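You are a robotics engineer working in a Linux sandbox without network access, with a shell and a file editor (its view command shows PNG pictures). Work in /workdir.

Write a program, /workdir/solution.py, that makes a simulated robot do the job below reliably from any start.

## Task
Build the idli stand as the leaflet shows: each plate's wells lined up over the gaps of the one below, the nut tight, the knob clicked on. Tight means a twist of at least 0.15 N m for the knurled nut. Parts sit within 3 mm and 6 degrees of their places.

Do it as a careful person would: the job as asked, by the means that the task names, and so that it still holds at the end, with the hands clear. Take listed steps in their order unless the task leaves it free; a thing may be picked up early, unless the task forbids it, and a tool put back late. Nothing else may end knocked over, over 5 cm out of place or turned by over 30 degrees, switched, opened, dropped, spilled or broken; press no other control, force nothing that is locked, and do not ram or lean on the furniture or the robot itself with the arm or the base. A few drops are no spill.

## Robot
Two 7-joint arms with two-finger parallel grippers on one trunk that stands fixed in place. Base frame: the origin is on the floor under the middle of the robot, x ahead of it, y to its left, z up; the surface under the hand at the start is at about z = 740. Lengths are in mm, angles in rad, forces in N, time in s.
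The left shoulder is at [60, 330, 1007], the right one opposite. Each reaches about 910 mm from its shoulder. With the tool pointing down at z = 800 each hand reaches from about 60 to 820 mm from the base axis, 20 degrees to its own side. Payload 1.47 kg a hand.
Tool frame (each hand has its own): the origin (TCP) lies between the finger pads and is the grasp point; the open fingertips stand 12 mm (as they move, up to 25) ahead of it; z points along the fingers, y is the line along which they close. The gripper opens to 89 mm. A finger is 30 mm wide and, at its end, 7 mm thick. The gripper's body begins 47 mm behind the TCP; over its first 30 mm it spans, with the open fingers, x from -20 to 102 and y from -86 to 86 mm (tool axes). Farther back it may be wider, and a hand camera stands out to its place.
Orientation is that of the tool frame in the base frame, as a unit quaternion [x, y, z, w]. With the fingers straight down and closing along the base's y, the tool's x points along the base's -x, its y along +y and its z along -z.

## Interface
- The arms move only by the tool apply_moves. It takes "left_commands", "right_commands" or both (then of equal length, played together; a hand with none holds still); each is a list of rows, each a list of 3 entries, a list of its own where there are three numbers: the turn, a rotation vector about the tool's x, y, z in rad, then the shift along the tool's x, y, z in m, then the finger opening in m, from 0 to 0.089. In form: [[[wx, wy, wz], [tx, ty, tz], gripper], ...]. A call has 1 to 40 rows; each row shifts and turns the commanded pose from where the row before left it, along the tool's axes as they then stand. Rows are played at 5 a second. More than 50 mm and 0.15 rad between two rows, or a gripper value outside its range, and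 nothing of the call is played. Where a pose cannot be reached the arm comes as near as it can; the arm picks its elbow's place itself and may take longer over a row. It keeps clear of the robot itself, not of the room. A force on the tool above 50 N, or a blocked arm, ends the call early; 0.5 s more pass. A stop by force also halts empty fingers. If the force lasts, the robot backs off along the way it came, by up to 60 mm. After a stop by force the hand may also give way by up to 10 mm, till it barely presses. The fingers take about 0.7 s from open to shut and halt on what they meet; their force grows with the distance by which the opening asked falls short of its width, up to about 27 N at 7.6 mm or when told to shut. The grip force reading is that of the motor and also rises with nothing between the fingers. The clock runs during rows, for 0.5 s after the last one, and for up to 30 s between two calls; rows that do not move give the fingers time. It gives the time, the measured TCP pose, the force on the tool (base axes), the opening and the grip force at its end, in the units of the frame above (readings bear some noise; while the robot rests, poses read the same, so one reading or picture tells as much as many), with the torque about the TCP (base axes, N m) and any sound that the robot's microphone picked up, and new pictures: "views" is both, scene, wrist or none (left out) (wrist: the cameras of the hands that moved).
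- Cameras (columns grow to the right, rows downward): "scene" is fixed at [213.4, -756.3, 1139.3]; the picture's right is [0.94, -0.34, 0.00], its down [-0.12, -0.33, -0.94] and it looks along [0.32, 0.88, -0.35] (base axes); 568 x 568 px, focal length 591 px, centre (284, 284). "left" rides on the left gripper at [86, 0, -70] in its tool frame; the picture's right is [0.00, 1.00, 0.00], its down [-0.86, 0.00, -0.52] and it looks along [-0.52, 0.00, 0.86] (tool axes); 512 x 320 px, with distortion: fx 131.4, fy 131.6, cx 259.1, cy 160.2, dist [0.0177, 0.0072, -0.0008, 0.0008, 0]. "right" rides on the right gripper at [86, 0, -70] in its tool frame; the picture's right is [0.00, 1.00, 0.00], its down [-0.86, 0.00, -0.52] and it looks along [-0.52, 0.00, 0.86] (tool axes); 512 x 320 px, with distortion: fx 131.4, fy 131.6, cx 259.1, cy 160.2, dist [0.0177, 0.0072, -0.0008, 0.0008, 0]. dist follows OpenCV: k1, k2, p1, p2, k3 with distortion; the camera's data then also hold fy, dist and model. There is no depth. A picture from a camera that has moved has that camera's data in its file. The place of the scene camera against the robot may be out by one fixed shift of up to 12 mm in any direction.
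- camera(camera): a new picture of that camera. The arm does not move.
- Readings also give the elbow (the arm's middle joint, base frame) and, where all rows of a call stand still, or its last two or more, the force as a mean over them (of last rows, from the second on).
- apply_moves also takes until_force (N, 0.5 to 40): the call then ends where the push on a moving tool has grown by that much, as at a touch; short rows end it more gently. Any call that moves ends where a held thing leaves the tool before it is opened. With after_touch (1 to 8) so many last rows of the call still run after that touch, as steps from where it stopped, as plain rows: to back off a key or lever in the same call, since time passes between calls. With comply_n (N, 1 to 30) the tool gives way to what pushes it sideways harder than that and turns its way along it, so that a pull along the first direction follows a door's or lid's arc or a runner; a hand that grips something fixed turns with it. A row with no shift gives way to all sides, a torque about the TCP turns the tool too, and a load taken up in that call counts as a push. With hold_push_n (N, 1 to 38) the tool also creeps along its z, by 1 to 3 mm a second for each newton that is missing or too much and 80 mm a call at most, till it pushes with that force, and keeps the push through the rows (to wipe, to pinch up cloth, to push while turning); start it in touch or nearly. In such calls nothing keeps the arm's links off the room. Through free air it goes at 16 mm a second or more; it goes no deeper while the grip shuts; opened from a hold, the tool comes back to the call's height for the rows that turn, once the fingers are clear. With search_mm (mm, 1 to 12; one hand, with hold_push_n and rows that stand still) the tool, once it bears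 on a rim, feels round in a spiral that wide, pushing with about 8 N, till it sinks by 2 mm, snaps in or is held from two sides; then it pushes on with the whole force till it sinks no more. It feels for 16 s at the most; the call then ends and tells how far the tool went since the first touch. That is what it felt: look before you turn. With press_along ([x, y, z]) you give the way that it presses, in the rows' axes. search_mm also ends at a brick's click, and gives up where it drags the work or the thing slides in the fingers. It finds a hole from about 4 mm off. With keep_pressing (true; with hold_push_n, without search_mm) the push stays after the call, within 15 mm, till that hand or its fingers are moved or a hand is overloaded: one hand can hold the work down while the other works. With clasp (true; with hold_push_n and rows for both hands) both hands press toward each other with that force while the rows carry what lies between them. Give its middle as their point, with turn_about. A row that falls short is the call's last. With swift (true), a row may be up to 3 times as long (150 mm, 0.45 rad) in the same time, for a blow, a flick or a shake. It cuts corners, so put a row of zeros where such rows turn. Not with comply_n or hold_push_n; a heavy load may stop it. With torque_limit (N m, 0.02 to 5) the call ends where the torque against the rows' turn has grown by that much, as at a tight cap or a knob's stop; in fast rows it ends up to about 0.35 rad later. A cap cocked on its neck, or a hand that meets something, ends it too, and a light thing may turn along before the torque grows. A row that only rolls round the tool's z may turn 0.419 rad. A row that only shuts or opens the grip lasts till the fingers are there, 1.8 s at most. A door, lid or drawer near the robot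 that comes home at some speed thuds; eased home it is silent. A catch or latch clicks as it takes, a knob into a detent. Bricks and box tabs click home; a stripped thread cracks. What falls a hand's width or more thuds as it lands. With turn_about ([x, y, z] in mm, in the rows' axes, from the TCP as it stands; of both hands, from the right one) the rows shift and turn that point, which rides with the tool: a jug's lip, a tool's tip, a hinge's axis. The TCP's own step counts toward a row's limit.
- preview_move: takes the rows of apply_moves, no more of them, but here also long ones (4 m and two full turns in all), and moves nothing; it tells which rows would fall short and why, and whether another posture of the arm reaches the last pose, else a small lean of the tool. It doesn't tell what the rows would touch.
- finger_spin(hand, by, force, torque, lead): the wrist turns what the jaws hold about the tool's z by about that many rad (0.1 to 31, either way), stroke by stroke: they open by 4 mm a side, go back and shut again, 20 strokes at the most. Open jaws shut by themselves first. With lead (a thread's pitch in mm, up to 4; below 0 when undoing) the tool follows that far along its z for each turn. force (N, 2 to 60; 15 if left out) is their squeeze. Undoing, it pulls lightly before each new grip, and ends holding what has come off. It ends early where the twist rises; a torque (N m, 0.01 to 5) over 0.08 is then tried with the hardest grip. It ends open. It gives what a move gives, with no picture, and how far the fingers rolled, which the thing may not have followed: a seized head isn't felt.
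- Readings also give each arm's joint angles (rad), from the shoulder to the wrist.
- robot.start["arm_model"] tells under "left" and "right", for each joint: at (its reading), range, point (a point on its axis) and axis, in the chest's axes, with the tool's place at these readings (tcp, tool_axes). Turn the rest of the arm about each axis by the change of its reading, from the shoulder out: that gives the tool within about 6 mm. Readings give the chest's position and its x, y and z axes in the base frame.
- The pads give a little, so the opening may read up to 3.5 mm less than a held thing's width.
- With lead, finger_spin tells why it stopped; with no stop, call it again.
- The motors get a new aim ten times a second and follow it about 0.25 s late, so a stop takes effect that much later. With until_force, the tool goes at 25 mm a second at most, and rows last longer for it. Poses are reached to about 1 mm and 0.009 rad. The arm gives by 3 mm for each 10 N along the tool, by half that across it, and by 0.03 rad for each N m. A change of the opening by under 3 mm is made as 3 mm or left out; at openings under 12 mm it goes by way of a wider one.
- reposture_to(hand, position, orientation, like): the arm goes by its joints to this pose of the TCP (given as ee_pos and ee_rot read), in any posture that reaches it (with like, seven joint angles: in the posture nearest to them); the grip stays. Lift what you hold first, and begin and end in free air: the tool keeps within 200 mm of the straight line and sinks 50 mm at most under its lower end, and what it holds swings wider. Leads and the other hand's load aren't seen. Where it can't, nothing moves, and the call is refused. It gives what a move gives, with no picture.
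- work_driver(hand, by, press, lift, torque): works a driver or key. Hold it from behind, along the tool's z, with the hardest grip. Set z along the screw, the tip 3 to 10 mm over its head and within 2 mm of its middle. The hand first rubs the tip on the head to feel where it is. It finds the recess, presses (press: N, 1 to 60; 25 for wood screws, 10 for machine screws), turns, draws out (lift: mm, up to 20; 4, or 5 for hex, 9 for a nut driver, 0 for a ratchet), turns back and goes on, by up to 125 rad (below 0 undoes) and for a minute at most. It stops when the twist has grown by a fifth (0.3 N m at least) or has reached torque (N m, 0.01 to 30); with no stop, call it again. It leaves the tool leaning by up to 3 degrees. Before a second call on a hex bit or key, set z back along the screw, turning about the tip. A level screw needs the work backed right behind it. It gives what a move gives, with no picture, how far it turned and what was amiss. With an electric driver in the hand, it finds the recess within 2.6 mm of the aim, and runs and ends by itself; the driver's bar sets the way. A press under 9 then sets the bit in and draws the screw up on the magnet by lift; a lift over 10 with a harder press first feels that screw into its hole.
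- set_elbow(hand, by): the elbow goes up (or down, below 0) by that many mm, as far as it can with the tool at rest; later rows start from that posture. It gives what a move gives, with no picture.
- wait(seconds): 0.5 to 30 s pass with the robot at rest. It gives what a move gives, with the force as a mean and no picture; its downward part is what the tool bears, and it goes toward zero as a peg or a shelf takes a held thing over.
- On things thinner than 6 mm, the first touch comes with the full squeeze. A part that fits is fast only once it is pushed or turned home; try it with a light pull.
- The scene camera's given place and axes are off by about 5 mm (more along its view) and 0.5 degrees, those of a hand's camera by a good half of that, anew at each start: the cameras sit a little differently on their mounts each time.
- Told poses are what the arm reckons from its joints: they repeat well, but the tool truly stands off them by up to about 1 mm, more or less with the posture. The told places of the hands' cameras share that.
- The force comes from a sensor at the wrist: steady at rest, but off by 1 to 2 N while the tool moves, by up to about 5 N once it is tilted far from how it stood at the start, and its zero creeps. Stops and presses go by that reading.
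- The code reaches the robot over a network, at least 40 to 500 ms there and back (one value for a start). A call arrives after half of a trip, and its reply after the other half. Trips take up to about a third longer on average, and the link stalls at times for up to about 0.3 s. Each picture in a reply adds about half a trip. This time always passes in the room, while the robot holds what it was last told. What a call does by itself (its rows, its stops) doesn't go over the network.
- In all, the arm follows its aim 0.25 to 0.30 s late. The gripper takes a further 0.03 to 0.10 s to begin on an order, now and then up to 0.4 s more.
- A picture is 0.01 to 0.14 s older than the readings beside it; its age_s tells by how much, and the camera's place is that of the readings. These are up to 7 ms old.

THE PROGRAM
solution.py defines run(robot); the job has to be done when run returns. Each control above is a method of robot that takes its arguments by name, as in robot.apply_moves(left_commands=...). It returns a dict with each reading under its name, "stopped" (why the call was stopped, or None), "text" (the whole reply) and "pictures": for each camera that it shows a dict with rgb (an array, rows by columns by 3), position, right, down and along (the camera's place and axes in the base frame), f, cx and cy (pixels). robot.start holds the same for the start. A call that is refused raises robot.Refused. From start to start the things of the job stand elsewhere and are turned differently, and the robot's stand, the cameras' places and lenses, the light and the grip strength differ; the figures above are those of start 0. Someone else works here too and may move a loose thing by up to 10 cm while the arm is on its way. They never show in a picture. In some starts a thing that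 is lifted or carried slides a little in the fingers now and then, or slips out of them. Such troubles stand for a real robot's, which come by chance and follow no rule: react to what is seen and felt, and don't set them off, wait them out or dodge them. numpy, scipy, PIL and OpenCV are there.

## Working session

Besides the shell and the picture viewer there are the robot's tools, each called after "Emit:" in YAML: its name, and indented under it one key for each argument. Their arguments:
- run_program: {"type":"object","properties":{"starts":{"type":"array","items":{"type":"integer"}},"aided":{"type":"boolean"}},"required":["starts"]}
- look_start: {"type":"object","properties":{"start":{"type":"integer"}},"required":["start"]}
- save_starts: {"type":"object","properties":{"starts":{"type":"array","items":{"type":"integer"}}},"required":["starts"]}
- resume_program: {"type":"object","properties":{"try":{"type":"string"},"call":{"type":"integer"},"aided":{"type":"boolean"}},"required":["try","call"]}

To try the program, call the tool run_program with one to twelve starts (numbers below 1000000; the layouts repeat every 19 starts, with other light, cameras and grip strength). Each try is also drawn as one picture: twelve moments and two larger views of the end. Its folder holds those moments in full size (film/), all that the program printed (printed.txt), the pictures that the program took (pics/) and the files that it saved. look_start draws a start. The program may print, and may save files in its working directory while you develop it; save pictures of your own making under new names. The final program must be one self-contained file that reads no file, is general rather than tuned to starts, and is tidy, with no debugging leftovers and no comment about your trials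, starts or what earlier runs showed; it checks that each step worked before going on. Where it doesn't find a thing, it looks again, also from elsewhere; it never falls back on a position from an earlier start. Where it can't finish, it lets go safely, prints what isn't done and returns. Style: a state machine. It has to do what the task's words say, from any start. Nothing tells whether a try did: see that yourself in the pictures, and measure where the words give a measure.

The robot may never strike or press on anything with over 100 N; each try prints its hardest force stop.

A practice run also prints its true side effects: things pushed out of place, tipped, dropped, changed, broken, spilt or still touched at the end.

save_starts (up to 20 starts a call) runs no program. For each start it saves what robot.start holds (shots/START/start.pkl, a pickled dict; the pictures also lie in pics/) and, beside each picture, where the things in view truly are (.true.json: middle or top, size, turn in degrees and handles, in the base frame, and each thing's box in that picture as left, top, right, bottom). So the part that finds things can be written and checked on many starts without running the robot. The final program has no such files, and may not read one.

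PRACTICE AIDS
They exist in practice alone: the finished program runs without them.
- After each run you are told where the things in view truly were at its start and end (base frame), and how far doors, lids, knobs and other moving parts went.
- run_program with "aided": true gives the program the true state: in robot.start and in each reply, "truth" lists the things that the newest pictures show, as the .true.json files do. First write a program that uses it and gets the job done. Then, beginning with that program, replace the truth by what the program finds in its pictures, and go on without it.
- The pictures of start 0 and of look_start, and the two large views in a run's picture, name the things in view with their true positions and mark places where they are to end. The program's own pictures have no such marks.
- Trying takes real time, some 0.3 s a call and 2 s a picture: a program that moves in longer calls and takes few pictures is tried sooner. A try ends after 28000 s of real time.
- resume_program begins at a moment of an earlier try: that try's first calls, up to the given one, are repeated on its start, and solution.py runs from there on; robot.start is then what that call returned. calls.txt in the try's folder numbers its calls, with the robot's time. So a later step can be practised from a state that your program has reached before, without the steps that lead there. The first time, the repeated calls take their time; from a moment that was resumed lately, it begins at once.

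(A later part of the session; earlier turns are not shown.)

```bash
cd /workdir/dev; cat m3_shape.py m3_find.py
```

```text
# ------------------------------------------------------------------------------------- parts

@dataclass(frozen=True)
class Shape:
    """A solid round the z axis, as far as it makes edges in a picture."""
    cylinders: tuple = ()       # (radius, bottom, top)
    circles: tuple = ()         # (distance from the axis, direction, z, radius) of holes and wells
    beads: tuple = ()           # (radius, z, half the thickness) of rolled rims

    def __add__(self, other):
        return Shape(self.cylinders + other.cylinders, self.circles + other.circles, self.beads + other.beads)

    def raised(self, height):
        return Shape(tuple((radius, bottom + height, top + height) for radius, bottom, top in self.cylinders),
                     tuple((far, way, z + height, radius) for far, way, z, radius in self.circles),
                     tuple((radius, z + height, half) for radius, z, half in self.beads))

    def hides(self, points, eye):
        rays = eye - points
        nearest = -(points[:, :2] * rays[:, :2]).sum(1) / np.maximum((rays[:, :2] ** 2).sum(1), 1e-9)
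        hidden = np.zeros(len(points), bool)
        for radius, bottom, top in self.cylinders:
            faces = np.array([[bottom + 0.1], [top - 0.1]])
            enter, leave = np.sort(np.clip((faces - points[:, 2]) / (rays[:, 2] + 1e-9), 0, 1), 0)
            passing = points + np.clip(nearest, enter, leave)[:, None] * rays
            hidden |= (leave > enter) & (np.hypot(passing[:, 0], passing[:, 1]) < radius - 0.05)
        return hidden

    def __call__(self, eye):
        """Points of the edges that an eye sees, and their directions."""
        spacing = max(np.linalg.norm(eye) / 100, 1.0)

        def circle(radius, z):
            points = ring(radius, z, int(np.clip(5 * radius / spacing, 8, 120)))
            return points, unit(np.cross(UP, points))

        pieces = []
        for radius, bottom, top in self.cylinders:
            pieces += [circle(radius, z) for z in ((top,) if top - bottom < 1 else (bottom, top))]
            if top - bottom > 4:
                spread = np.arccos(radius / max(np.hypot(*eye[:2]), radius))
                sides = turn("z", np.arctan2(eye[1], eye[0]) + np.array([spread, -spread]))
                pieces.append(segments(apply(sides, [(radius, 0, bottom + 1.5), (radius, 0, top - 1.5)]), spacing))
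        for distance, direction, z, radius in self.circles:
            points, tangents = circle(radius, z)
            pieces.append((points + distance * heading(direction), tangents))
        for radius, z, half in self.beads:
            points, tangents = circle(radius, z)
            pieces.append((points + half * np.sign(eye[2] - z) * unit(np.cross(tangents, eye - points)), tangents))
        points, tangents = map(np.vstack, zip(*pieces))
        seen = ~self.hides(points, eye)
        return points[seen], tangents[seen]


def tube(radius, bore, bottom, top):
    return Shape(((radius, bottom, top),), ((0, 0, top, bore), (0, 0, bottom, bore)))


@dataclass(frozen=True)
class Kind:
    """The measures of one sort of part."""
    name: str
    radius: float       # of its widest outline
    width: float        # where the fingers take it
    length: float       # of the bore
    hang: float         # how far it reaches below the bore
    grip_z: float       # where the fingertips end
    shape: Shape
    rim_z: float        # the height of its widest outline
    underside: Shape = Shape()


WELL_PITCH = 120 * DEG
WELLS = Shape(circles=tuple((40.3, k * WELL_PITCH, 1.25, 25.5) for k in range(3)))
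STEAM_HOLES = Shape(circles=tuple((far, (k + 0.5) * WELL_PITCH + aside * DEG, 1.25, 2.4) for k in range(3)
                                  for far, aside in ((41.8, 0), (55.3, 8.3), (55.3, -8.3))))
HUB = Shape(((10.1, 1.6, 10.9),), ((0, 0, 10.9, 4.3),))
RIM = Shape(beads=((70.0, 0.0, 0.8),))
PLATE_FACE = Shape(beads=((69.8, 0.9, 1.0),)) + WELLS + STEAM_HOLES
FOOT = Shape(((FOOT_RADIUS, TABLE_Z + 3.5, TABLE_Z + 4), (10.0, BOSS_Z - 10, BOSS_Z)))

PLATE = Kind("plate", 71.0, 20.0, 11.0, 9.0, 3.0, HUB + PLATE_FACE, 0.9, PLATE_FACE)
HOOD = Kind("hood", 71.0, 20.0, 11.0, 9.0, 4.0, HUB + Shape(((70.6, -8.5, -8.0),)), -8.3, RIM.raised(-8.3))
SPACER = Kind("spacer", 10.0, 20.0, 13.0, 0.0, 2.0, tube(9.85, 4.4, 0.2, 12.8), 6.5)
NUT = Kind("nut", 14.0, 28.0, 12.0, 0.0, 2.5, tube(13.8, 3.9, 0.3, 11.7), 6.0)
KNOB = Kind("knob", 17.0, 34.0, 31.0, 0.0, 15.0, Shape(((9.3, 0.0, 17.0), (16.5, 17.0, 28.5))), 23.0)
STEPS = (PLATE, SPACER) * 5 + (HOOD, NUT, KNOB)
THREAD_START_Z = ROD_TOP - 20           # where the nut rests before it is turned
SHOULDER_Z = ROD_TOP - 31               # where the rod gets thicker, and a part may catch
KNOB_REST_Z = ROD_TOP - 10.6            # where the knob rests before it is pressed


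@dataclass(eq=False)
class Part:
    kind: Kind
    pose: np.ndarray
    measured: bool = False                          # from close by
    doubt: float = 0.0                              # that it is what it seemed from above
    blocked: list = field(default_factory=list)     # facings in which taking it failed

    @property
    def middle(self):
        return apply(self.pose, [[0, 0, self.kind.length / 2]])[0]

    @property
    def lowest(self):
        kind = self.kind
        rims = [ring(radius, z, 16) for radius, *ends in kind.shape.cylinders for z in ends]
        if kind is PLATE:
            rims += [ring(40, -kind.hang, 16), ring(kind.radius, 0, 16)]
        return apply(self.pose, np.vstack(rims))[:, 2].min()

    @property
    def lying(self):
        """Whether it is a small part on its side."""
        return not self.kind.hang and tilt_of(self.pose) > 60 * DEG

    @property
    def overturned(self):
        """Whether it is a disc with its hub down."""
        return self.kind.hang > 0 and self.pose[2, 2] < 0

    @property
    def rim(self):
        """The frame in the middle of a disc's rim, with z on its upper side."""
        return self.pose @ shift(0, 0, self.kind.rim_z) @ turn("x", np.pi * self.overturned)

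    def frame_like(self, other):
        """Of the frames that the part's symmetry allows, the one nearest to another."""
        if self.kind is PLATE:
            return self.pose @ turn("z", np.rint(bearing(self.pose[:3, :3].T @ other[:3, 0]) / WELL_PITCH) * WELL_PITCH)
        axis = self.pose[:3, 2] * (np.sign(self.pose[:3, 2] @ other[:3, 2]) if self.kind in (SPACER, NUT) else 1)
        return placed(swing(other[:3, 2], axis) @ other, self.middle - axis * self.kind.length / 2)

    def pillars(self):
        """Upright cylinders (x, y, radius, top) that hold the part."""
        kind, (x, y, z), slope = self.kind, self.middle, np.sin(tilt_of(self.pose))
        if kind.hang:
            return [(x, y, kind.radius + 1, z + kind.radius * slope + 15 * self.overturned),
                    (x, y, 12, z + kind.length / 2 + 2)]
        return [(x, y, kind.radius + 1 + 2 * slope, z + kind.length / 2 + 1 + 5 * slope)]


# ---------------------------------------------------------------------------- finding things

CELL = 2.5
MAP_X, MAP_Y = np.arange(200, 970, CELL), np.arange(-500, 760, CELL)


class Ground:
    """Maps of what lies at one height, fused from pictures taken from above.

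    Colours are judged against the table's own green, which takes out each camera's cast."""

    def __init__(self, views, z):
        self.points = np.stack(np.meshgrid(MAP_X, MAP_Y, [z], indexing="ij"), -1)[:, :, 0]
        total, weights = 0.0, 1e-6
        for view in views:
            pixels = view.project(self.points)
            seen = sample(view.open, pixels) > 0.99
            glare = sample(view.glare(), pixels)
            if (seen & (glare < 0.1)).sum() < 1000:
                continue
            red, green, blue = np.moveaxis(np.log(sample(view.rgb, pixels) + 12), -1, 0)
            tints = np.stack([red - green, blue - green, (red + green + blue) / 3], -1)
            shown = tints[seen & (glare < 0.1)]
            table = np.median(shown[shown[:, 0] <= np.percentile(shown[:, 0], 20)], 0)
            red, blue, light = np.moveaxis(tints - table, -1, 0)
            grey = 0.6 * red + 0.8 * blue
            layers = np.clip([(grey - 0.03) / 0.07 * (red < 0.4), (-grey - 0.1) / 0.15, (-light - 0.3) / 0.4,
                              (red - blue - 0.3) / 0.1 * (np.abs(grey) < 0.14), (red - 0.38) / 0.1 * (grey > 0)], 0, 1)
            rays = np.moveaxis(self.points - view.eye, -1, 0)
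            weight = seen * 0.002 ** glare * (300 / np.linalg.norm(rays, axis=0)) ** 6
            total, weights = total + weight * np.vstack([layers, rays / rays[2]]), weights + weight
        self.seen = np.pad((weights > 1e-3)[3:-3, 3:-3], 3).astype(np.float32)
        self.steel, self.brass, self.dark, wood, self.cloth, *self.sight = (total / weights).astype(np.float32)
        self.floor = np.where(self.mean(wood, 0, 8) > 0.45, BOARD_Z, TABLE_Z)

    def mean(self, layer, inner, outer, share=0.6):
        """A layer's mean over a ring round each cell; it fades where less than a share of that was seen."""
        cells = np.arange(-int(outer / CELL), int(outer / CELL) + 1)
        distance = CELL * np.hypot(cells[:, None], cells)
        kernel = ((distance >= inner) & (distance <= outer)).astype(np.float32)
        return (cv2.filter2D(layer * self.seen, -1, kernel)
                / np.maximum(cv2.filter2D(self.seen, -1, kernel), share * kernel.sum()))

    def blobs(self, score, least, apart):
        """The places where a score peaks, the best first."""
        score, found = cv2.GaussianBlur(score, (0, 0), 0.8), []
        while score.max() > least:
            found.append(self.points[np.unravel_index(score.argmax(), score.shape)])
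            score[np.linalg.norm(self.points - found[-1], axis=-1) < apart] = 0
        return found

    def discs(self, radius):
        return self.blobs(self.mean(self.steel, radius - 10, radius) - self.mean(self.steel, radius, radius + 10)
                          - (1 - self.mean(self.steel, 0, radius - 10)), 0.18, 30)

    def spots(self, layer, least):
        return self.blobs(self.mean(layer, 0, 8) - self.mean(layer, 15, 22), least, 18)

    def at(self, layer, points):
        cells = (np.asarray(points)[..., :2] - [MAP_X[0], MAP_Y[0]]) / CELL
        return ndimage.map_coordinates(layer, np.moveaxis(cells, -1, 0), order=0, mode="nearest")

    def standing(self, kind, place):
        """A small part that shows at a place of the map, upright on the table or on a board."""
        floor = np.median(self.at(self.floor, place + ring(kind.radius + 10, 0, 15)))
        sight = np.array([self.at(layer, [place])[0] for layer in self.sight])
        middle = place + sight * (floor + 0.65 * kind.length - place[2])
        return Part(kind, shift(*middle[:2], floor))


def find_leaflet(views):
    """The frame at the middle of the leaflet's lower edge, x to its back; None if not seen."""
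    ground, best = Ground(views, TABLE_Z + 3), (0.7, None)
    along = np.arange(-LEAFLET_WIDTH / 2, LEAFLET_WIDTH / 2, 2 * CELL)
    for yaw in np.arange(-20, 21) * DEG:
        kernel = np.zeros((101, 191), np.float32)
        for back, sign in ((6, 1), (12, 1), (-6, -1), (-12, -1)):
            cells = np.rint((back * heading(yaw) + along[:, None] * heading(yaw + np.pi / 2)) / CELL).astype(int)
            kernel[cells[:, 0] + 50, cells[:, 1] + 95] += sign / (2 * len(along))
        score = cv2.filter2D(ground.steel, -1, kernel, borderType=cv2.BORDER_REPLICATE)
        if score.max() > best[0]:
            best = score.max(), shift(*ground.points[np.unravel_index(score.argmax(), score.shape)]) @ turn("z", yaw)
    return best[1]


def near_views(views, point, count=3):
    """The views that show a point best."""
    def worth(view):
        pixels = view.project(point + ring(25, 0, 8))
        return sample(view.open, pixels[None]).mean() / np.linalg.norm(view.eye - point) ** 2
    return sorted(views, key=worth)[-count:]


def best_yaw(pose, views, height=0.0):
    """A plate's frame, turned so that its wells lie on the most edges."""
    outline = (WELLS + STEAM_HOLES).raised(height)
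    return max(pose @ turn("z", np.arange(0, WELL_PITCH, 4 * DEG)),
               key=lambda turned: support(outline, turned, views, 1.5).mean())


def measure_disc(guesses, views):
    """A disc near the best guess at its rim: the share of the rim and of the wells that show, and the disc
    taken as a plate and as the hood."""
    views, close = near_views(views, guesses[0][:3, 3], 5), near_views(views, guesses[0][:3, 3])
    rims = [fit(RIM, guess, close, [3, 3, 4, 0.07, 0.07, 0]) for guess in guesses]
    rim, _ = max(rims, key=lambda found: found[1].mean() - 0.1 * tilt_of(found[0]))
    plate, _ = fit(PLATE.shape, best_yaw(rim @ shift(0, 0, -PLATE.rim_z), close), close, [2, 2, 1, 0.03, 0.03, 0.04])
    hood, _ = fit(HOOD.shape, rim @ shift(0, 0, -HOOD.rim_z), close, [2, 2, 2, 0.04, 0.04, 0])
    return np.sort(support(RIM, rim, views))[1:].mean(), support(WELLS, plate, close).max(), Part(PLATE, plate), Part(HOOD, hood)


def edge_planes(view, points):
    """For a grid in space, the planes in which a picture shows edges through it, as 3 x 3 tensors."""
    colour = view.rgb @ OPPONENT / (cv2.blur(view.rgb.mean(2), (7, 7))[..., None] + 25)
    slopes = np.stack(np.gradient(colour, axis=(1, 0)), -1)
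    tensor = cv2.GaussianBlur((np.swapaxes(slopes, -1, -2) @ slopes).reshape(*colour.shape[:2], 4), (0, 0), 0.8)
    tensor *= (cv2.erode(view.open, np.ones((5, 5))) / (tensor[..., 0] + tensor[..., 3] + 0.04 ** 2))[..., None]
    pixels = view.project(points).astype(np.float32)
    moves = np.stack(np.gradient(pixels, axis=(0, 1, 2)), -1)
    moves /= np.linalg.norm(moves, axis=(-1, -2), keepdims=True) + 1e-6
    seen = sample(tensor, pixels.reshape(len(pixels), -1, 2)).reshape(*points.shape[:3], 2, 2)
    return np.swapaxes(moves, -1, -2) @ seen @ moves


def leaning_rims(views, centre, in_air):
    """The likeliest frames for the rim of a disc that rests near the stand, at whatever tilt."""
    step = 5.0
    across, reach = np.arange(-56, 57) * step, int(PLATE.radius / step) + 1
    points = centre + np.stack(np.meshgrid(across, across, TABLE_Z + step * np.arange(36), indexing="ij"), -1)
    planes = sum(edge_planes(view, points) for view in views).reshape(*points.shape[:3], 9) * in_air(points)[..., None]
    rim, inner, found = ring(PLATE.radius - 1, 0, 24), across[reach:-reach], []
    for tilt in np.arange(0, 82, 9) * DEG:
        for pose in turn("z", np.linspace(0, 2 * np.pi, int(40 * np.sin(tilt)) + 1, endpoint=False)) @ turn("y", tilt):
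            cells = np.rint(apply(pose, rim) / step).astype(int)
            first = np.array([reach, reach, -cells[:, 2].min()])
            score = sum(planes[i:i + len(inner), j:j + len(inner), k:k + 7]
                        @ (np.eye(3) - 2.5 * np.outer(way, way)).astype(np.float32).ravel()
                        for (i, j, k), way in zip(first + cells, apply(pose, unit(np.cross(UP, rim)))))
            score[np.hypot(inner[:, None], inner) < 55] = 0
            for cell in np.argwhere((score == ndimage.maximum_filter(score, 9)) & (score > 0.6 * score.max())):
                found.append((score[tuple(cell)], placed(pose, points[tuple(first + cell)])))
    best = []
    for _, pose in sorted(found, key=lambda entry: -entry[0]):
        if len(best) < 6 and all(np.linalg.norm((pose - other)[:3, 2:] * [70, 1]) > 25 for other in best):
            best.append(pose)
    return best


def find_discs(ground, views, wanted, fallen):
    """The plates and the hood, of those that lie flat and the fallen; one under another is to be left till later."""
    tips = [shift(0, 0, 10) @ turn("z", way * DEG) @ turn("y", 0.2) for way in (0, 90, 180, 270)]
    flat = [measure_disc([shift(*place) @ guess for guess in [np.eye(4), shift(0, 0, -8)] + tips], views)
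            for place in ground.discs(PLATE.radius)[:12]]
    best = []
    for shown, wells, plate, hood in sorted(flat + fallen, key=lambda found: -found[0]):
        if shown > 0.3 and all(np.linalg.norm(plate.middle - other.middle) > 45 for _, other, _ in best):
            plate.doubt = hood.doubt = 3 * max(0.0, 0.58 - shown)
            best.append((wells, plate, hood))
    best = sorted(best[:sum(kind.hang > 0 for kind in wanted)], key=lambda found: found[0])
    discs = [hood if n == 0 and (wells < 0.45 or PLATE not in wanted) else plate for n, (wells, plate, hood) in enumerate(best)]
    for one, other in combinations(discs, 2):
        if np.linalg.norm((one.middle - other.middle)[:2]) < 2 * PLATE.radius - 12:
            min(one, other, key=lambda disc: disc.middle[2] + 30 * tilt_of(disc.pose)).doubt += 1.5
    return discs


def find_parts(ground, views, wanted, fallen):
    """The loose parts in pictures from above."""
    parts = find_discs(ground, views, wanted, fallen)
    parts += [ground.standing(SPACER, place) for place in ground.spots(ground.brass, 0.15)]
    steel = ground.steel.copy()
    for part in parts:
        steel[np.linalg.norm((ground.points - part.middle)[..., :2], axis=-1) < part.kind.radius + 4] = 0
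    crowded = ground.mean(np.maximum(steel, 2 * ground.cloth), 23, 31, 0.3)
    score = ground.mean(steel, 0, 12, 0.9) - 2.5 * crowded - 0.6 * (1 - ground.mean(ground.seen, 23, 31, 1))
    places = ground.blobs(score, 0.35, 32)[:5] if KNOB in wanted else []
    darkness = [ground.at(ground.dark, place + ring(7, 0, 12)).mean() for place in places]
    black = np.clip(sum(darkness[:2]) / 2, 0.12, 0.45) if NUT in wanted else -1
    for place, dark in zip(places, darkness):
        parts.append(ground.standing(KNOB if dark > black else NUT, place))
        parts[-1].doubt = 2 * max(0.0, 0.7 - ground.at(score, [place])[0])
    return parts


def about_middle(kind, rotation):
    return shift(0, 0, kind.length / 2) @ rotation @ shift(0, 0, -kind.length / 2)


def measure_part(part, views):
    """A part's pose from close pictures, and the share of its outline that each of them shows."""
    kind = part.kind
    if kind.hang:
        def settle(outline, rim):
            pose, _ = fit(outline, rim @ shift(0, 0, -kind.rim_z), views, [3, 3, 4, 0.05, 0.05, 0.03 * (kind is PLATE)])
            return fit(outline, pose, views, [1.5, 1.5, 2, 0.03, 0.03, 0.02 * (kind is PLATE)])

        if part.measured and part.overturned:
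            return settle(kind.underside, part.rim @ turn("x", np.pi))
        upright = settle(kind.shape, part.rim)
        if kind is PLATE and not part.measured:
            upright = best_fit([upright, settle(kind.shape, Part(kind, best_yaw(upright[0], views)).rim)])
        if fit(HUB, upright[0], views, [1, 1, 1, 0, 0, 0])[1].mean() > 0.33:
            return upright
        return best_fit([upright, settle(kind.underside, part.rim @ turn("x", np.pi))])
    known = fit(kind.shape, part.pose, views, [2, 2, 2, *[0.05 * (tilt_of(part.pose) > 0)] * 2, 0])
    if part.measured and known[1].mean() > 0.7:
        return known
    upright, _ = best_fit(fit(kind.shape, shift(*part.middle - kind.length / 2 * UP + offset), views, [4, 4, 3, 0, 0, 0])
                          for offset in np.vstack([np.outer((0, -9, 9), UP), ring(10, 0, 4)]))
    upright = fit(kind.shape, upright, views, [2, 2, 2, 0, 0, 0])
    tips = [turn("z", way) @ turn("y", tilt * DEG) for tilt, count in ((16, 6), (40, 8), (65, 10), (90, 12))
            for way in np.arange(count) * 2 * np.pi / count]
    fits = [fit(kind.shape, upright[0] @ about_middle(kind, tip), views, [3, 3, 3, 0.12, 0.12, 0]) for tip in tips]
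    fits.sort(key=lambda found: -found[1].mean())
    tipped = best_fit(fits[:1] + [fit(kind.shape, pose, views, [2, 2, 2, 0.15, 0.15, 0]) for pose, _ in fits[:5]])
    found = tipped if tilt_of(tipped[0]) > 8 * DEG and tipped[1].mean() > upright[1].mean() + 0.03 else upright
    return known if part.measured and known[1].mean() > found[1].mean() - 0.03 else found


def measure_held(kind, expected, view):
    """Where a part lies in the fingers, and the share of its outline that the picture shows there.

    The camera sees a small part from the side, so it tells no more than its height."""
    if not kind.hang:
        return fit(kind.shape, expected, [view], [0, 0, 2, 0, 0, 0])
    spin = 0.05 * (kind is PLATE)
    closing = expected[:3, :3].T @ view.tool[:3, 1]
    steady = fit(kind.shape, expected, [view], [0, 0, 0.7, 0, 0, spin])
    spread = [3, 3, 3, 0.06, 0.06, spin] if kind is PLATE else [3, 0.3, 3, 0.005, 0.06, 0]
    slid = best_fit(fit(kind.shape, expected @ about_middle(kind, twist(np.r_[0, 0, 0, angle * closing])), [view], spread)
                    for angle in np.arange(-16, 17, 8) * DEG)
    return slid if slid[1][0] > steady[1][0] + 0.12 else steady
```

```bash
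cd /workdir/dev; sed -n 305,360p m4_plan.py; cat d_log.py d_run.py m6_run.py; cat ed.py; cat tr.sh
```

```text
        outward = self.kind.radius * unit(np.cross(rim[:3, 2], np.cross(rim[:3, 2], UP)))
        flat = swing(rim[:3, 2], np.sign(rim[:3, 2] * [0, 1, 0]))
        return shift(*(rim[:3, 3] + outward) * [1, 0, 1]) @ flat @ shift(*-rim[:3, 3] - outward) @ hold

    def tools(self, frame, hold):
        tool = at_rim(self.kind, 35 * DEG, 5, 0) @ turn("z", np.pi * (hold[1, 2] < 0))
        return shift(*self.position + 12 * UP) @ turn("z", self.yaws) @ tool


@dataclass
class Pick:
    """A plan to take a part."""
    arm: Arm
    part: Part
    hold: np.ndarray        # the part's frame in the tool's axes
    grasp: np.ndarray
    skew: float
    postures: tuple         # at the start and at the end of the way down
    goal: Goal
    cost: float

    @property
    def by_rim(self):
        return isinstance(self.goal, RimGoal)


@dataclass
class Carry:
    """A plan to bring a held part to a goal."""
    cost: float
    keys: list
    way_down: list


class Planner:
    """Chooses grasps, postures and paths that stay in reach and clear of things."""

    def __init__(self, world, arms):
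        self.world, self.arms = world, arms
        self.columns = {arm: (*arm.model.shoulder[:2], 90, arm.model.shoulder[2] + 90) for arm in arms}

    def room(self, poses, balls, pillars):
        """The least gap between things and balls that ride on the tool, for each path."""
        points = apply(np.array(poses), balls[:, :3])
        return self.world.clearance(points, balls[:, 3], [*pillars, *self.columns.values()]).min(-1)

    def floor_cost(self, tool, balls):
        points = apply(tool, balls[:, :3])
        under = points[..., 2] - balls[:, 3] - self.world.ground.at(self.world.ground.floor, points)
        return crowding(under, np.where(balls[:, 3] < 10, 2, 10)).max()

    def efforts(self, arm, starts, paths):
        """What it costs an arm to follow tool paths from postures, and the postures in which it ends."""
        track, miss = arm.model.follow(np.array(starts), np.array(paths))
        strain, links = arm.model.strain(track), arm.model.link_balls(track)
        pillars = self.world.stand_pillars() + [column for other, column in self.columns.items() if other is not arm]

import pickle, time
class Spy:
    """dev only: logs replies"""
    def __init__(self, robot):
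        self._r=robot; self.start=robot.start; self.Refused=robot.Refused; self.log=[]; self.tag='start'; self.n=0; self.truth=robot.start.get('truth'); self.extra={}; self.out=open('trace.txt','w')
        self.note('start',{},robot.start)
    def say(self,s): self.out.write(s+'\n'); self.out.flush()
    def note(self,name,kw,r):
        e={k:v for k,v in r.items() if k not in('pictures','truth')}
        e.update(call=self.n,name=name,tag=self.tag,kw={k:(v if 'commands' not in k else len(v)) for k,v in kw.items()},extra=dict(self.extra))
        if getattr(self,'__dict__').get('job') and self.job.hold is not None: e['hold']=self.job.hold.copy()
        if r.get('pictures'):
            e['truth']=r.get('truth')
            e['pictures']={c:{**p,'rgb':cv2.imencode('.png',p['rgb'],[cv2.IMWRITE_PNG_COMPRESSION,1])[1]} for c,p in r['pictures'].items()}
        if r.get('truth'): self.truth=r['truth']
        self.log.append(e)
    def __getattr__(self,name):
        f=getattr(self._r,name)
        def g(**kw):
            self.n+=1; r=f(**kw); self.note(name,kw,r); return r
        return g
    def save(self): pickle.dump(self.log,open('log.pkl','wb'))

import io, zlib, base64
RESUME=None
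INJECT={}
UPTO=99
def freeze(job):
    names={id(v):k for k,v in globals().items() if isinstance(v,(Kind,type)) and k[0].isupper() and k not in('Enum','Rotation') or k=='MOUNT'}
    class P(pickle.Pickler):
        def persistent_id(s,o):
            if o is job.robot: return '@robot'
            if isinstance(o,State): return '@S'+o.name
            if isinstance(o,dict) and 'clock' in o: return '@reply'
            if isinstance(o,Ground): return ('@G',np.packbits(o.floor>TABLE_Z).tobytes())
            return names.get(id(o))
    b=io.BytesIO(); P(b).dump(job.__dict__); return zlib.compress(b.getvalue())
def thaw(data,robot):
    class U(pickle.Unpickler):
        def persistent_load(s,p):
            if p=='@robot': return robot
            if p=='@reply': return dict(robot.start)
            if p[0]=='@G':
                g=Ground.__new__(Ground); g.floor=TABLE_Z+9.0*np.unpackbits(np.frombuffer(p[1],np.uint8))[:len(MAP_X)*len(MAP_Y)].reshape(len(MAP_X),-1); return g
            return State[p[2:]] if p[:2]=='@S' else globals()[p]
    job=Job.__new__(Job); job.__dict__=U(io.BytesIO(zlib.decompress(data))).load(); job.planner=Planner(job.world,job.arms); return job
def _wrap_all():
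    import functools
    g=globals()
    for st in State:
        name=st.name.lower(); f=getattr(Job,name)
        def w(self,f=f,name=name):
            r=self.robot; r.tag=name; r.job=self; r.extra=dict(step=len(self.world.stack),kind=self.pick.part.kind.name if self.pick else None)
            if self.troubles>INJECT.get('most',99) and name=='choose': return State.FINISH
            if len(self.world.stack)>=UPTO and name=='choose': return State.FINISH
            r.log[-1].setdefault('snap',(name,freeze(self)))
            t0=time.process_time(); out=f(self); a=self.arm; x=''
            if name=='choose' and out is State.APPROACH: p=self.pick; x='%s %s %s cost %.2f %s'%(p.part.kind.name,p.arm.side,p.part.middle,p.cost,'' if p.goal.on_rod else 'STAGE')
            if name=='survey': x=str(self.world.stand[:2,3])+' '+' '.join('%s(%.0f,%.0f)'%(p.kind.name[0],*p.middle[:2]) for p in self.world.parts)
            if name in('grasp','pinch'): x='open %.1f'%a.opening
            if name in('thread','seat','click'): x='%s %s'%(self.held[:3,3],a.reply.get('heard') or '')
            if name in('screw','tighten'): x='%s %s'%(a.pose[:3,3],a.reply['stopped'])
            r.say('[%d t%.0f c%d cpu%.0f] %s %s'%(len(self.world.stack),a.reply['clock'],r.n,time.process_time()-t0,name,x)); return out
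        setattr(Job,name,w)
    def rec(name,f,fmt):
        def w(*a):
            out=f(*a); SPY.say('     %s %s'%(name,fmt(a,out))); SPY.log[-1].setdefault('fits',[]).append((name,a[0].pose.copy() if name=='part' else a[1].copy(),out)); return out
        return w
    g['measure_part']=rec('part',measure_part,lambda a,o:'%s tilt %.0f %s'%(o[0][:3,3],tilt_of(o[0])/DEG,(o[1]*100).round()))
    g['measure_held']=rec('held',measure_held,lambda a,o:'%s %.1f deg %s'%((np.linalg.inv(a[1])@o[0])[:3,3],apart(a[1],o[0])[1]/DEG,(o[1]*100).round()))
    World.measure_stand=rec('stand',World.measure_stand,lambda a,o:'%s yaw %.1f %.0f'%(o[0][:2,3],yaw_of(o[0])/DEG,o[1]*100))
    among=Planner.choose_among
    def a2(self,parts,busy):
        return among(self,[p for p in parts if p.overturned and INJECT.get('flip')] or parts,busy)
    Planner.choose_among=a2
    feel=Arm.feel
    def f2(self,goal,force,stride):
        f0=self.read('wrist_force'); out=feel(self,goal,force,stride); j=SPY.job
        if SPY.tag in('thread','seat','click','pinch') or out: SPY.say('     feel %s %s dF %s'%(out,(j.held if j.hold is not None else self.pose)[:3,3],self.read('wrist_force')-f0))
        return out
    Arm.feel=f2
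    move=Arm.move; done=set(); dice=np.random.default_rng(int(SPY.start['pictures']['left']['rgb'].sum()) if SPY.start.get('pictures') else INJECT.get('seed',0))
    first=dice.integers(*INJECT.get('first',(0,1)))
    if 'count' in INJECT: g['UPTO']=first+INJECT['count']
    def m2(self,*keys,**kw):
        j=SPY.job; n=len(j.world.stack)
        if (INJECT and SPY.tag=='carry' and self.load and len(keys)==1 and apart(self.aim,keys[0])[0]>50 and n>=first and n not in done
                and self.load.name[0] in INJECT.get('kinds','pshnk')):
            done.add(n); d=apart(self.aim,keys[0])[0]; s=INJECT.get('at',dice.uniform(10,d+22))
            poses=self.steps([keys[0]],25); end=moved(keys[0],-(s-d)*UP) if s>d else None
            k=len(poses) if end is not None else int(round(s/d*len(poses)))
            poses=poses+[end]*5 if end is not None else (poses+poses[-1:]*3)[:k+3]
            k+=3 if end is not None else 1
            steps=np.linalg.inv([self.aim]+poses[:-1])@poses; w=self.load.width
            rows=[[Rotation.from_matrix(x[:3,:3]).as_rotvec().tolist(),(x[:3,3]/1000).tolist(),(w+12)/1000*(i>=k)] for i,x in enumerate(steps)]
            SPY.say('!! INJECT %s %.0f of %.0f'%(self.load.name,s,d))
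            self.reply=self.robot.apply_moves(**{self.side+'_commands':rows}); self.aim=self.pose
            self.play([self.aim]*3)
        return move(self,*keys,**kw)
    Arm.move=m2
def run(robot):
    global SPY
    np.set_printoptions(precision=1,suppress=True,linewidth=190)
    SPY=robot=Spy(robot); _wrap_all()
    if RESUME: job=thaw(base64.b64decode(RESUME[1]),robot); job.state=State[RESUME[0].upper()]; robot.n=RESUME[2]
    else: job=Job(robot)
    globals()['print']=lambda s:(SPY.say('!! '+s),s[0].isupper() and __import__('builtins').print(s[:40]))
    try: job.run()
    except Exception:
        import traceback; print(traceback.format_exc()[-90:]); SPY.say(traceback.format_exc())
    SPY.log[0]['mounts']={a.side:a.mount for a in job.arms}; robot.save()


def run(robot):
    Job(robot).run()
def sub(f,a,b,n=1):
    s=open(f).read(); assert s.count(a)>=1,(f,a[:60]); assert n!=1 or s.count(a)==1,('many',f,a[:60]); open(f,'w').write(s.replace(a,b))
def between(f,a,b,new):
    s=open(f).read(); i=s.index(a); j=s.index(b,i+1) if b else len(s); open(f,'w').write(s[:i]+new+s[j:])
#!/bin/bash
# tr.sh run : troubles of each start
for d in /workdir/runs/$(printf %03d $1)_start*; do echo "== ${d##*_}"; awk '/^\[/{last=$1" "$3} /^!!/{s=substr($0,4,95); if(s==p){n++}else{if(n)print "    x" n+1; n=0; print "  " last " " s}; p=s} /STAGE/{print "  " $0} /Traceback|Error/{print} END{if(n)print "    x" n+1}' $d/trace.txt; done
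```

```bash
cd /workdir/dev; cat t_lib.py t_survey.py t_choose.py resume.py t_plan.py; ls ../runs | tail -30
```

```text
import sys,glob,pickle,time,os
from mont import mont
for f in ('m0_head','m1_arm','m3_view','m3_fit','m3_shape','m3_find','m2_hand','m4_plan','m5_job'):
    if os.path.exists(f+'.py'): exec(compile(open(f+'.py').read(),f+'.py','exec'))
np.set_printoptions(precision=2,suppress=True,linewidth=190)
KN={'idli plate':PLATE,'brass spacer':SPACER,'drip hood':HOOD,'knurled nut':NUT,'black lifting knob':KNOB}
def tpose(t):
    k=KN[t['name']]; h=k.length+k.hang
    return shift(*t['centre'])@turn('z',(t['yaw']-30)*DEG)@shift(0,0,k.hang-h/2)
def loadrun(run,start=None):
    return pickle.load(open(glob.glob(f'/workdir/runs/{run:03d}_start{"*" if start is None else start}/log.pkl')[0],'rb'))
def starts(run): return sorted(int(p.split('start')[-1]) for p in glob.glob(f'/workdir/runs/{run:03d}_start*') if os.path.exists(p+'/log.pkl'))
def mkview(e,c,mount):
    p=dict(e['pictures'][c]); p['rgb']=cv2.imdecode(p['rgb'],1)
    C=np.eye(4); C[:3,:3]=Rotation.from_matrix(np.transpose([p[a] for a in ('right','down','along')])).as_matrix()
    v=View(p,placed(C@np.linalg.inv(MOUNT),e[c+'_ee_pos']),mount,e[c+'_opening']); v.e=e; v.side=c; v.raw=p['rgb']; return v
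def calib(L,c):
    vs=[mkview(e,c,MOUNT) for e in L if c in e.get('pictures',{}) and e.get(c+'_opening',0)>88][:4]
    for v in vs: v.pose=MOUNT; v.open[2:-2,2:-2]=1
    o=segments(apply(np.linalg.inv(MOUNT),np.vstack([GRIPPER_EDGES,GRIPPER_EDGES*[1,-1,1]])),1.0)
    d,s=fit(lambda e:o,MOUNT,vs,[1.8,1.8,3.6,.004,.004,.004]); return MOUNT@np.linalg.inv(d)@MOUNT
def allviews(L,mounts=None):
    M=mounts or {c:calib(L,c) for c in SIDES}
    return [mkview(e,c,M[c]) for e in L for c in e.get('pictures',{}) if c!='scene' and c+'_ee_pos' in e]
def alltruth(L):
    out={}
    for e in L:
        for t in e.get('truth') or []: out[(t['name'],tuple(np.round(np.array(t['centre'])/15)))]=t
    return list(out.values())
def zoom(v,pts,centre,half,k,gamma=0.7):
    c=np.round(v.project(np.array([centre],float))[0]).astype(int)
    im=cv2.getRectSubPix(v.raw,(2*half,2*half),(float(c[0])-0.5,float(c[1])-0.5)); im=(255*(im/255.)**gamma).astype(np.uint8)
    im=cv2.resize(im,None,fx=k,fy=k,interpolation=cv2.INTER_CUBIC)
    for p in (v.project(pts) if len(pts) else []):
        q=np.round((p-c+half+0.5)*k-0.5).astype(int)
        if (q>=0).all() and (q<2*half*k).all(): im[q[1],q[0]]=(255,0,0)
    return im
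# t_survey.py run [starts] : redo every survey, compare with the truth
from t_lib import *
import io,zlib
src=open('d_run.py').read(); exec(src[src.index('def thaw'):src.index('def _wrap_all')])
class Rb: pass
def surveys(L):
    for i in range(len(L)-1):
        if L[i+1]['tag']=='survey' and 'snap' in L[i]:
            j=i+2
            while j<len(L) and L[j]['tag']=='survey' and 'snap' not in L[j-1]: j+=1
            yield i,j
def world_at(L,i):
    r=Rb(); r.start=L[i]; return thaw(L[i]['snap'][1],r)
def truth_of(es):
    T={}
    for e in es:
        for t in e.get('truth') or []:
            if t['name'] in KN:
                for k in [k for k,o in T.items() if o['name']==t['name'] and np.linalg.norm(np.subtract(o['centre'],t['centre']))<5]: del T[k]
                T[len(T),e['call'],tuple(t['centre'])]=t
    return list(T.values())
if __name__=='__main__':
  run=int(sys.argv[1])
  for st in list(map(int,sys.argv[2:])) or starts(run):
    L=loadrun(run,st); M=L[0]['mounts']; once=set()
    for i,j in surveys(L):
        es=L[i+(i>0):j]; V=[mkview(e,s,M[s]) for e in es for s in e.get('pictures',{}) if s!='scene']
        w=world_at(L,i).world
        if len(V)<5 or (len(w.stack),w.ground is None) in once and not os.environ.get("ALL"): continue
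        once.add((len(w.stack),w.ground is None)); w.update(V); T=truth_of(es); out=[]
        if w.stand is None: print(st,i,'NO STAND'); continue
        T=[t for t in T if np.linalg.norm(np.array(t['centre'][:2])-w.stand[:2,3])>6]; used=set()
        for t in T:
            c=[p for p in w.parts if np.linalg.norm((p.middle-t['centre'])[:2])<14 and p.kind is KN[t['name']]]
            if not c: out.append('MISS %s %s tilt %d'%(t['name'].split()[-1],t['centre'],t['tilt']))
            else:
                used.add(id(c[0]))
                if c[0].doubt>0.25 or abs(tilt_of(c[0].pose)/DEG-min(t['tilt'],180-t['tilt']))>6 and c[0].kind.hang: out.append('%s d%.1f tilt %.0f/%d'%(c[0].kind.name,c[0].doubt,tilt_of(c[0].pose)/DEG,t['tilt']))
        out+=['FALSE %s %s d%.1f'%(p.kind.name,p.middle.round(),p.doubt) for p in w.parts if id(p) not in used]
        if out: print(st,i,len(w.stack),'; '.join(out),flush=True)
# t_choose.py run start call ... : what would be planned after this survey
from t_rims import *
def show(p):
    if not p: return 'NONE'
    z=p.grasp[:3,2]; return '%s %s %s %s tilt %.0f cost %.2f tool z %s y %s skew %d -> %s'%(p.arm.side,p.part.kind.name,'RIM' if p.by_rim else 'rod' if p.goal.on_rod else 'spot',p.part.middle.round(),tilt_of(p.part.pose)/DEG,p.cost,z.round(1),p.grasp[:3,1].round(1),p.skew,p.goal.position.round())
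if __name__=='__main__':
  a=list(map(int,sys.argv[2:]))
  for st,c in zip(a[::2],a[1::2]):
    run=int(sys.argv[1]); L=loadrun(run,st); M=L[0]['mounts']; i,j=[s for s in surveys(L) if s[0]>=c][0]; job=world_at(L,i); w=job.world
    V=[mkview(e,s,M[s]) for e in L[i+1:j] for s in e.get('pictures',{}) if s!='scene']; T=truth_of(L[i+1:j]); w.update(V); k=STEPS[len(w.stack)]
    for p in w.parts:
        t=min(T,key=lambda t:np.linalg.norm(t['centre']-p.middle))
        if p.kind.hang and t['tilt']>90: p.pose=p.rim@turn('x',np.pi)@shift(0,0,-p.kind.rim_z)
        if p.kind is k and not k.hang and w.distance_of(p)<130:
            p.pose,sh=measure_part(p,near_views(V,p.middle)); p.pose=moved(p.pose,t['centre']-p.middle)
    w.parts=[p for p in w.parts if p.kind is not k or w.distance_of(p)<130 or p.overturned or setattr(p,'kind',replace(k))]
    t0=time.time(); p=job.planner.choose(k,job.arm); print(st,c,'seat',w.seat_z,['r%.0f'%w.distance_of(x) for x in w.parts if x.kind is k],show(p),'%.0fs'%(time.time()-t0),flush=True)
# resume.py run start call : builds solution.py to go on from the last state change at or before that call
import sys,glob,pickle,base64,os
run,st,c=map(int,sys.argv[1:4]); L=pickle.load(open(glob.glob(f'/workdir/runs/{run:03d}_start{st}/log.pkl')[0],'rb'))
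e=[e for e in L if e['call']<=c and 'snap' in e][-1]
os.system('./build.sh dev'); open('../solution.py','a').write('\nRESUME=%r\n'%((e['snap'][0],base64.b64encode(e['snap'][1]).decode(),e['call']),))
print('resume at call',e['call'],e['snap'][0],'t',e['clock'])
exec(open('t_lib.py').read())
class R: pass
def setup(s):
    L=loadrun(15,s); r=R(); r.start=pickle.load(open(f'/workdir/shots/{s}/start.pkl','rb')); arms=[Arm(r,h) for h in SIDES]
    w=World(); w.update(allviews(L)); return w,Planner(w,arms),arms,alltruth(L)
if __name__=='__main__':
  ims=[];lab=[]
  for s in map(int,sys.argv[1:]):
    w,pl,arms,T=setup(s); t0=time.time(); busy=arms[0]; out=''
    im=np.full((330,560,3),255,np.uint8); px=lambda p:(int(280-(p[1]-w.stand[1,3])/2),int(200-(p[0]-w.stand[0,3])/2))
    for p in w.parts:
        t=min([t for t in T if t['name'] in KN],key=lambda t:np.linalg.norm(np.array(t['centre'])-p.middle))
        if t['tilt']==0: p.pose=placed(levelled(p.pose),np.append(p.pose[:2,3],t['centre'][2]-(p.kind.length-p.kind.hang)/2))
        cv2.circle(im,px(p.middle),int(p.kind.radius/2),(150,150,150),1)
    cv2.circle(im,px(w.stand[:3,3]),35,(0,0,0),1)
    while len(w.stack)<13:
        k=STEPS[len(w.stack)]; p=pl.choose(k,busy)
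        if not p: out+=f' NONE {k.name}'; break
        c=pl.carry(p.arm,p.postures[1],p.part,moved(p.grasp,w.way_out(p.part)+p.goal.lift*UP),p.hold,p.goal,{})
        pts=[px((k_@p.hold)[:3,3]) for k_ in c.keys+c.way_down]; col=(255,0,0) if k.hang else (0,140,0)
        cv2.polylines(im,[np.array(pts[:3])],False,col,1); cv2.polylines(im,[np.array(pts[3:])],False,(0,0,255),1); cv2.circle(im,pts[2],3,col,-1)
        cv2.putText(im,str(len(w.stack)),pts[0],0,0.4,(0,0,0))
        out+=f' {k.name[0]}{p.arm.side[0].upper()}{p.cost:.1f}'+('^' if c.keys[0][2,3]>p.grasp[2,3]+55+5 else ''); busy=p.arm; w.parts.remove(p.part)
        if k.hang: w.spots.append(np.append(p.part.middle[:2],p.part.lowest))
        if not p.goal.on_rod:
            w.parts.append(Part(k,c.way_down[-1]@p.hold)); out+='*'
            if out.count('*')>6: break
            continue
        if k is PLATE: w.stand=placed(turn('z',yaw_of(c.way_down[-1]@p.hold)),w.stand[:3,3])
        w.stack.append(k)
    print(s,s%19,out,'%.0fs'%(time.time()-t0),flush=True); ims.append(im); lab.append(s%19)
  mont(ims,2,os.environ.get('O','/tmp/m.png'),labels=lab)
021_start95
021_start99
022_start105
023_start105
024_start105
025_start114
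025_start115
025_start116
025_start117
025_start118
025_start120
025_start121
025_start122
025_start124
025_start125
025_start126
025_start127
026_start120
027_start133
027_start139
027_start140
027_start141
027_start143
027_start144
027_start145
027_start146
027_start147
027_start149
027_start150
027_start151
```

```bash
cd /workdir/dev; export OMP_NUM_THREADS=1; (python3 t_survey.py 27 > /tmp/s27.txt 2>&1 &) ; time python3 t_survey.py 20; cat /tmp/s27.txt; ./tr.sh 27
```

```text
86 445 12 FALSE knob [715. -10. 891.] d0.0
90 337 10 MISS hood [755.0, 213.0, 789.0] tilt 35; FALSE hood [680. 132. 793.] d0.4
91 25 0 knob d0.3 tilt 0/0
94 186 6 MISS spacer [549.0, -369.0, 755.0] tilt 0; MISS knob [595.0, -380.0, 764.0] tilt 0; FALSE nut [ 593. -388.  755.] d0.0; FALSE nut [ 545. -370.  755.] d0.4
94 304 9 FALSE knob [ 858. -422.  756.] d0.3
141 47 0 FALSE plate [514. 184. 804.] d0.5
144 0 0 plate d0.4 tilt 6/0; MISS knob [728.0, -293.0, 764.0] tilt 0; FALSE spacer [ 715. -245.  756.] d0.0; FALSE spacer [ 463. -108.  746.] d0.0; FALSE knob [ 737. -310.  756.] d0.0
144 85 1 plate d0.4 tilt 8/0; hood d0.3 tilt 1/0; MISS knob [728.0, -293.0, 764.0] tilt 0; FALSE spacer [ 865. -177.  746.] d0.0; FALSE knob [ 735. -308.  756.] d0.2
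144 327 8 plate d0.4 tilt 9/0; hood d0.4 tilt 1/0; MISS knob [728.0, -293.0, 764.0] tilt 0; FALSE knob [ 735. -308.  756.] d0.2
144 464 10 nut d0.4 tilt 0/0; MISS knob [728.0, -293.0, 764.0] tilt 0; FALSE spacer [ 604. -324.  746.] d0.0; FALSE knob [ 738. -310.  756.] d0.2
144 720 12 MISS knob [728.0, -293.0, 764.0] tilt 0; FALSE spacer [ 584. -319.  746.] d0.0; FALSE spacer [ 564. -318.  746.] d0.0; FALSE spacer [ 670. -245.  756.] d0.0; FALSE knob [ 735. -308.  756.] d0.3; FALSE knob [641. -45. 764.] d0.6
== start133
  [13 c525 The idli stand is built.
== start139
  [13 c450 The idli stand is built.
== start140
  [13 c438 The idli stand is built.
== start141
  [0 c33 thread: the plate has left the fingers
  [0 c39 regrip: the plate is not on the rod
  [0 c103 approach: the plate is not where it was seen
    x6
  [0 c370 Not done: plate (step 1), spacer (step 2), plate (step 3), spacer (step 4), plate (step 5), spa
== start143
  [11 t837 c372 cpu1] choose nut right [ 850.9 -344.3  746. ] cost 0.17 STAGE
  [11 c379 choose: no nut is in sight and in reach
  [11 t935 c430 cpu1] choose nut right [ 848. -344.  746.] cost 0.18 STAGE
    x2
  [12 c511 screw: no arm reaches the nut from above
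    x8
  [12 c851 Not done: tightening the nut, knob (step 13)
== start144
  [1 c77 approach: the spacer is not where it was seen
  [8 c327 choose: no plate is in sight and in reach
  [9 t977 c401 cpu1] choose spacer right [ 878.5 -189.1  746.5] cost 0.44 STAGE
  [10 t1104 c452 cpu1] choose hood left [588.5 177.9 806. ] cost 1.91 STAGE
  [10 c452 approach: the hood is not where it was seen
    x3
  [12 c720 choose: no knob is in sight and in reach
  [12 c768 approach: the knob is not where it was seen
  [12 c828 choose: no knob is in sight and in reach
    x2
  [12 c922 approach: the knob is not where it was seen
  [12 c982 choose: no knob is in sight and in reach
    x2
  [12 c1078 approach: the knob is not where it was seen
  [12 c1078 Not done: knob (step 13)
== start145
  [13 c430 The idli stand is built.
== start146
  [13 c471 The idli stand is built.
== start147
  [13 c487 The idli stand is built.
== start149
  [1 c48 grasp: the spacer has left the fingers
    x2
  [6 c326 seat: the plate has left the fingers
  [6 c334 seat: the plate does not go down to its seat
  [6 c397 set_down: the plate cannot be brought to its place as it is held
    x6
  [6 c402 Not done: plate (step 7), spacer (step 8), plate (step 9), spacer (step 10), hood (step 11), nu
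== start150
  [4 c185 approach: the plate is not where it was seen
  [13 c624 The idli stand is built.
== start151
  [1 c48 grasp: the spacer has left the fingers
  [7 c349 carry: the spacer has left the fingers
  [7 t844 c406 cpu8] choose spacer right [ 513.8 -122.   757.4] cost 1.46 STAGE
  [9 c479 choose: no spacer is in sight and in reach
    x8
  [9 c820 Not done: spacer (step 10), hood (step 11), nut (step 12), knob (step 13)
real	2m22.665s
user	2m18.845s
sys	0m2.443s
```

```bash
cd /workdir/dev; sed -n 1,200p ../runs/027_start141/trace.txt | cut -c1-170 | head -40; echo; grep -n "" ../runs/027_start149/trace.txt | cut -c1-170 | sed -n '/\[6 t/,$p' | head -90
```

```text
     stand [600.5 114.7] yaw 0.0 65
     stand [ 633.  -163.6] yaw 0.0 19
     stand [ 660.1 -150.6] yaw 0.0 13
     stand [484.2 -79.1] yaw 0.0 30
     stand [ 505.7 -238.2] yaw 0.0 31
     stand [667.6 394.7] yaw 0.0 29
     stand [517.3 -74.3] yaw 0.0 30
     stand [ 475.8 -248.8] yaw 0.0 27
     stand [ 491.7 -268.2] yaw 0.0 23
[0 t24 c16 cpu5] survey [600.5 114.7] h(644,-156) p(648,375) p(493,-69) p(492,-242) p(446,481) p(494,289) s(697,250) s(637,250) s(650,-277) s(635,-30) s(665,535) n(690,-1
[0 t24 c16 cpu3] choose plate right [494.1 289.4 759.9] cost 0.87 
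     part [494.  289.1 756.3] tilt 1 [62. 55.]
     part [493.9 289.1 756.4] tilt 1 [62. 55. 52.]
[0 t50 c25 cpu1] approach 
     held [0.  0.  0.1] 0.1 deg [50.]
[0 t58 c30 cpu0] grasp open 20.7
     held [-0.1  0.6 -4.4] 3.0 deg [49.]
     held [ 0.  -0.   0.2] 0.3 deg [54.]
     stand [600.5 114.1] yaw 0.0 54
[0 t66 c33 cpu1] carry 
!! thread: the plate has left the fingers
[0 t78 c39 cpu0] recover 
!! regrip: the plate is not on the rod
[0 t97 c47 cpu0] recover 
     stand [603.6 113.6] yaw 0.0 39
     stand [ 632.2 -160.2] yaw 0.0 11
     stand [ 668.5 -156. ] yaw 0.0 12
     stand [502.6 -58. ] yaw 0.0 36
     stand [ 507.6 -233.6] yaw 0.0 31
     stand [ 470.6 -238. ] yaw 0.0 24
     stand [480.4 -63.5] yaw 0.0 32
     stand [ 646.7 -140.4] yaw 0.0 15
     stand [661.5 389.2] yaw 0.0 31
[0 t191 c103 cpu11] survey [603.6 113.6] h(648,-155) p(493,-241) p(647,376) p(493,-70) p(514,184) p(446,482) s(695,250) s(635,250) s(637,-30) s(669,541) s(650,-277) n(693
[0 t191 c103 cpu1] choose plate left [514.4 184.4 804. ] cost 0.94 
     part [515.8 184.1 803.1] tilt 118 [15. 13.]
!! approach: the plate is not where it was seen
[0 t219 c112 cpu0] recover 
     stand [603.8 113.2] yaw 0.0 38
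     stand [ 634.2 -165.1] yaw 0.0 11

148:[6 t663 c301 cpu0] release 
149:[6 t663 c301 cpu1] choose plate left [384.7 427.  761.4] cost 0.91 
150:     part [385.  426.9 757.1] tilt 0 [68. 81.]
151:     part [385.  427.1 757.3] tilt 0 [66. 81. 66.]
152:[6 t688 c313 cpu1] approach 
153:     held [0.  0.  0.5] 5.1 deg [54.]
154:[6 t698 c318 cpu0] grasp open 19.5
155:     held [-0.   0.  -4.1] 1.3 deg [58.]
156:     held [ 0.   0.  -0.1] 0.2 deg [60.]
157:     stand [522.4 109.9] yaw 30.0 75
158:[6 t708 c321 cpu1] carry 
159:     feel False [522.3 110.3 915. ] dF [ 0.5 -0.1 -0.2]
160:[6 t719 c326 cpu0] thread [522.3 110.3 915. ] 
161:     feel False [522.2 109.7 887.8] dF [-0.2 -0.1  0.1]
162:!! seat: the plate has left the fingers
163:[6 t727 c329 cpu0] recover 
164:[6 t735 c334 cpu0] regrip 
165:     feel False [522.2 109.4 844.3] dF [0. 0. 0.]
166:     feel True [522.3 109.7 841.8] dF [ 0.  -0.5  2.1]
167:     held [-0.7  0.2  8.1] 12.2 deg [46.]
168:     feel True [522.5 110.  850.3] dF [0.5 0.9 1.3]
169:     held [ 0.  -0.   0.2] 1.7 deg [42.]
170:     feel True [522.5 109.2 850.1] dF [0.2 0.2 0.8]
171:     held [0.  0.  0.1] 0.8 deg [43.]
172:     feel True [522.7 109.4 850.4] dF [ 0.1 -0.4  1.1]
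173:     held [-0.   0.   0.4] 0.3 deg [41.]
174:     feel True [523.6 109.7 850.5] dF [0.6 1.1 2. ]
175:     held [-0.  -0.  -0.2] 0.7 deg [45.]
176:     feel True [524.  108.7 850.7] dF [0.1 0.2 1.1]
177:     held [ 0.3 -0.8 -5.1] 6.9 deg [56.]
178:     feel False [524.3 109.7 845.8] dF [-1.2 -0.2  2.9]
179:     feel True [524.5 109.7 845.7] dF [ 0.1  1.2 -1.5]
180:     held [ 0.   0.  -0.9] 1.2 deg [43.]
181:     feel False [525.2 108.6 844.5] dF [0.  0.  1.4]
182:     feel True [525.5 108.7 844.4] dF [-0.2  0.   1. ]
183:     held [ 0.   0.  -0.3] 0.5 deg [40.]
184:     feel True [526.7 108.8 843.9] dF [0.4 2.  0.9]
185:     held [ 2.1  0.3 -1.1] 1.9 deg [55.]
186:     feel True [528.1 108.7 842.6] dF [-1.5  1.9  2.7]
187:     held [-0. -0. -1.] 3.4 deg [47.]
188:!! seat: the plate does not go down to its seat
189:[6 t886 c397 cpu0] recover 
190:!! set_down: the plate cannot be brought to its place as it is held
191:[6 t887 c398 cpu0] recover 
192:!! set_down: the plate cannot be brought to its place as it is held
193:[6 t889 c399 cpu0] recover 
194:!! set_down: the plate cannot be brought to its place as it is held
195:[6 t891 c400 cpu0] recover 
196:!! set_down: the plate cannot be brought to its place as it is held
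197:[6 t892 c401 cpu0] recover 
198:!! set_down: the plate cannot be brought to its place as it is held
199:[6 t894 c402 cpu0] recover 
200:!! set_down: the plate cannot be brought to its place as it is held
201:!! Not done: plate (step 7), spacer (step 8), plate (step 9), spacer (step 10), hood (step 11), nut (step 12), knob (step 13)
202:[6 t905 c409 cpu0] finish 
```

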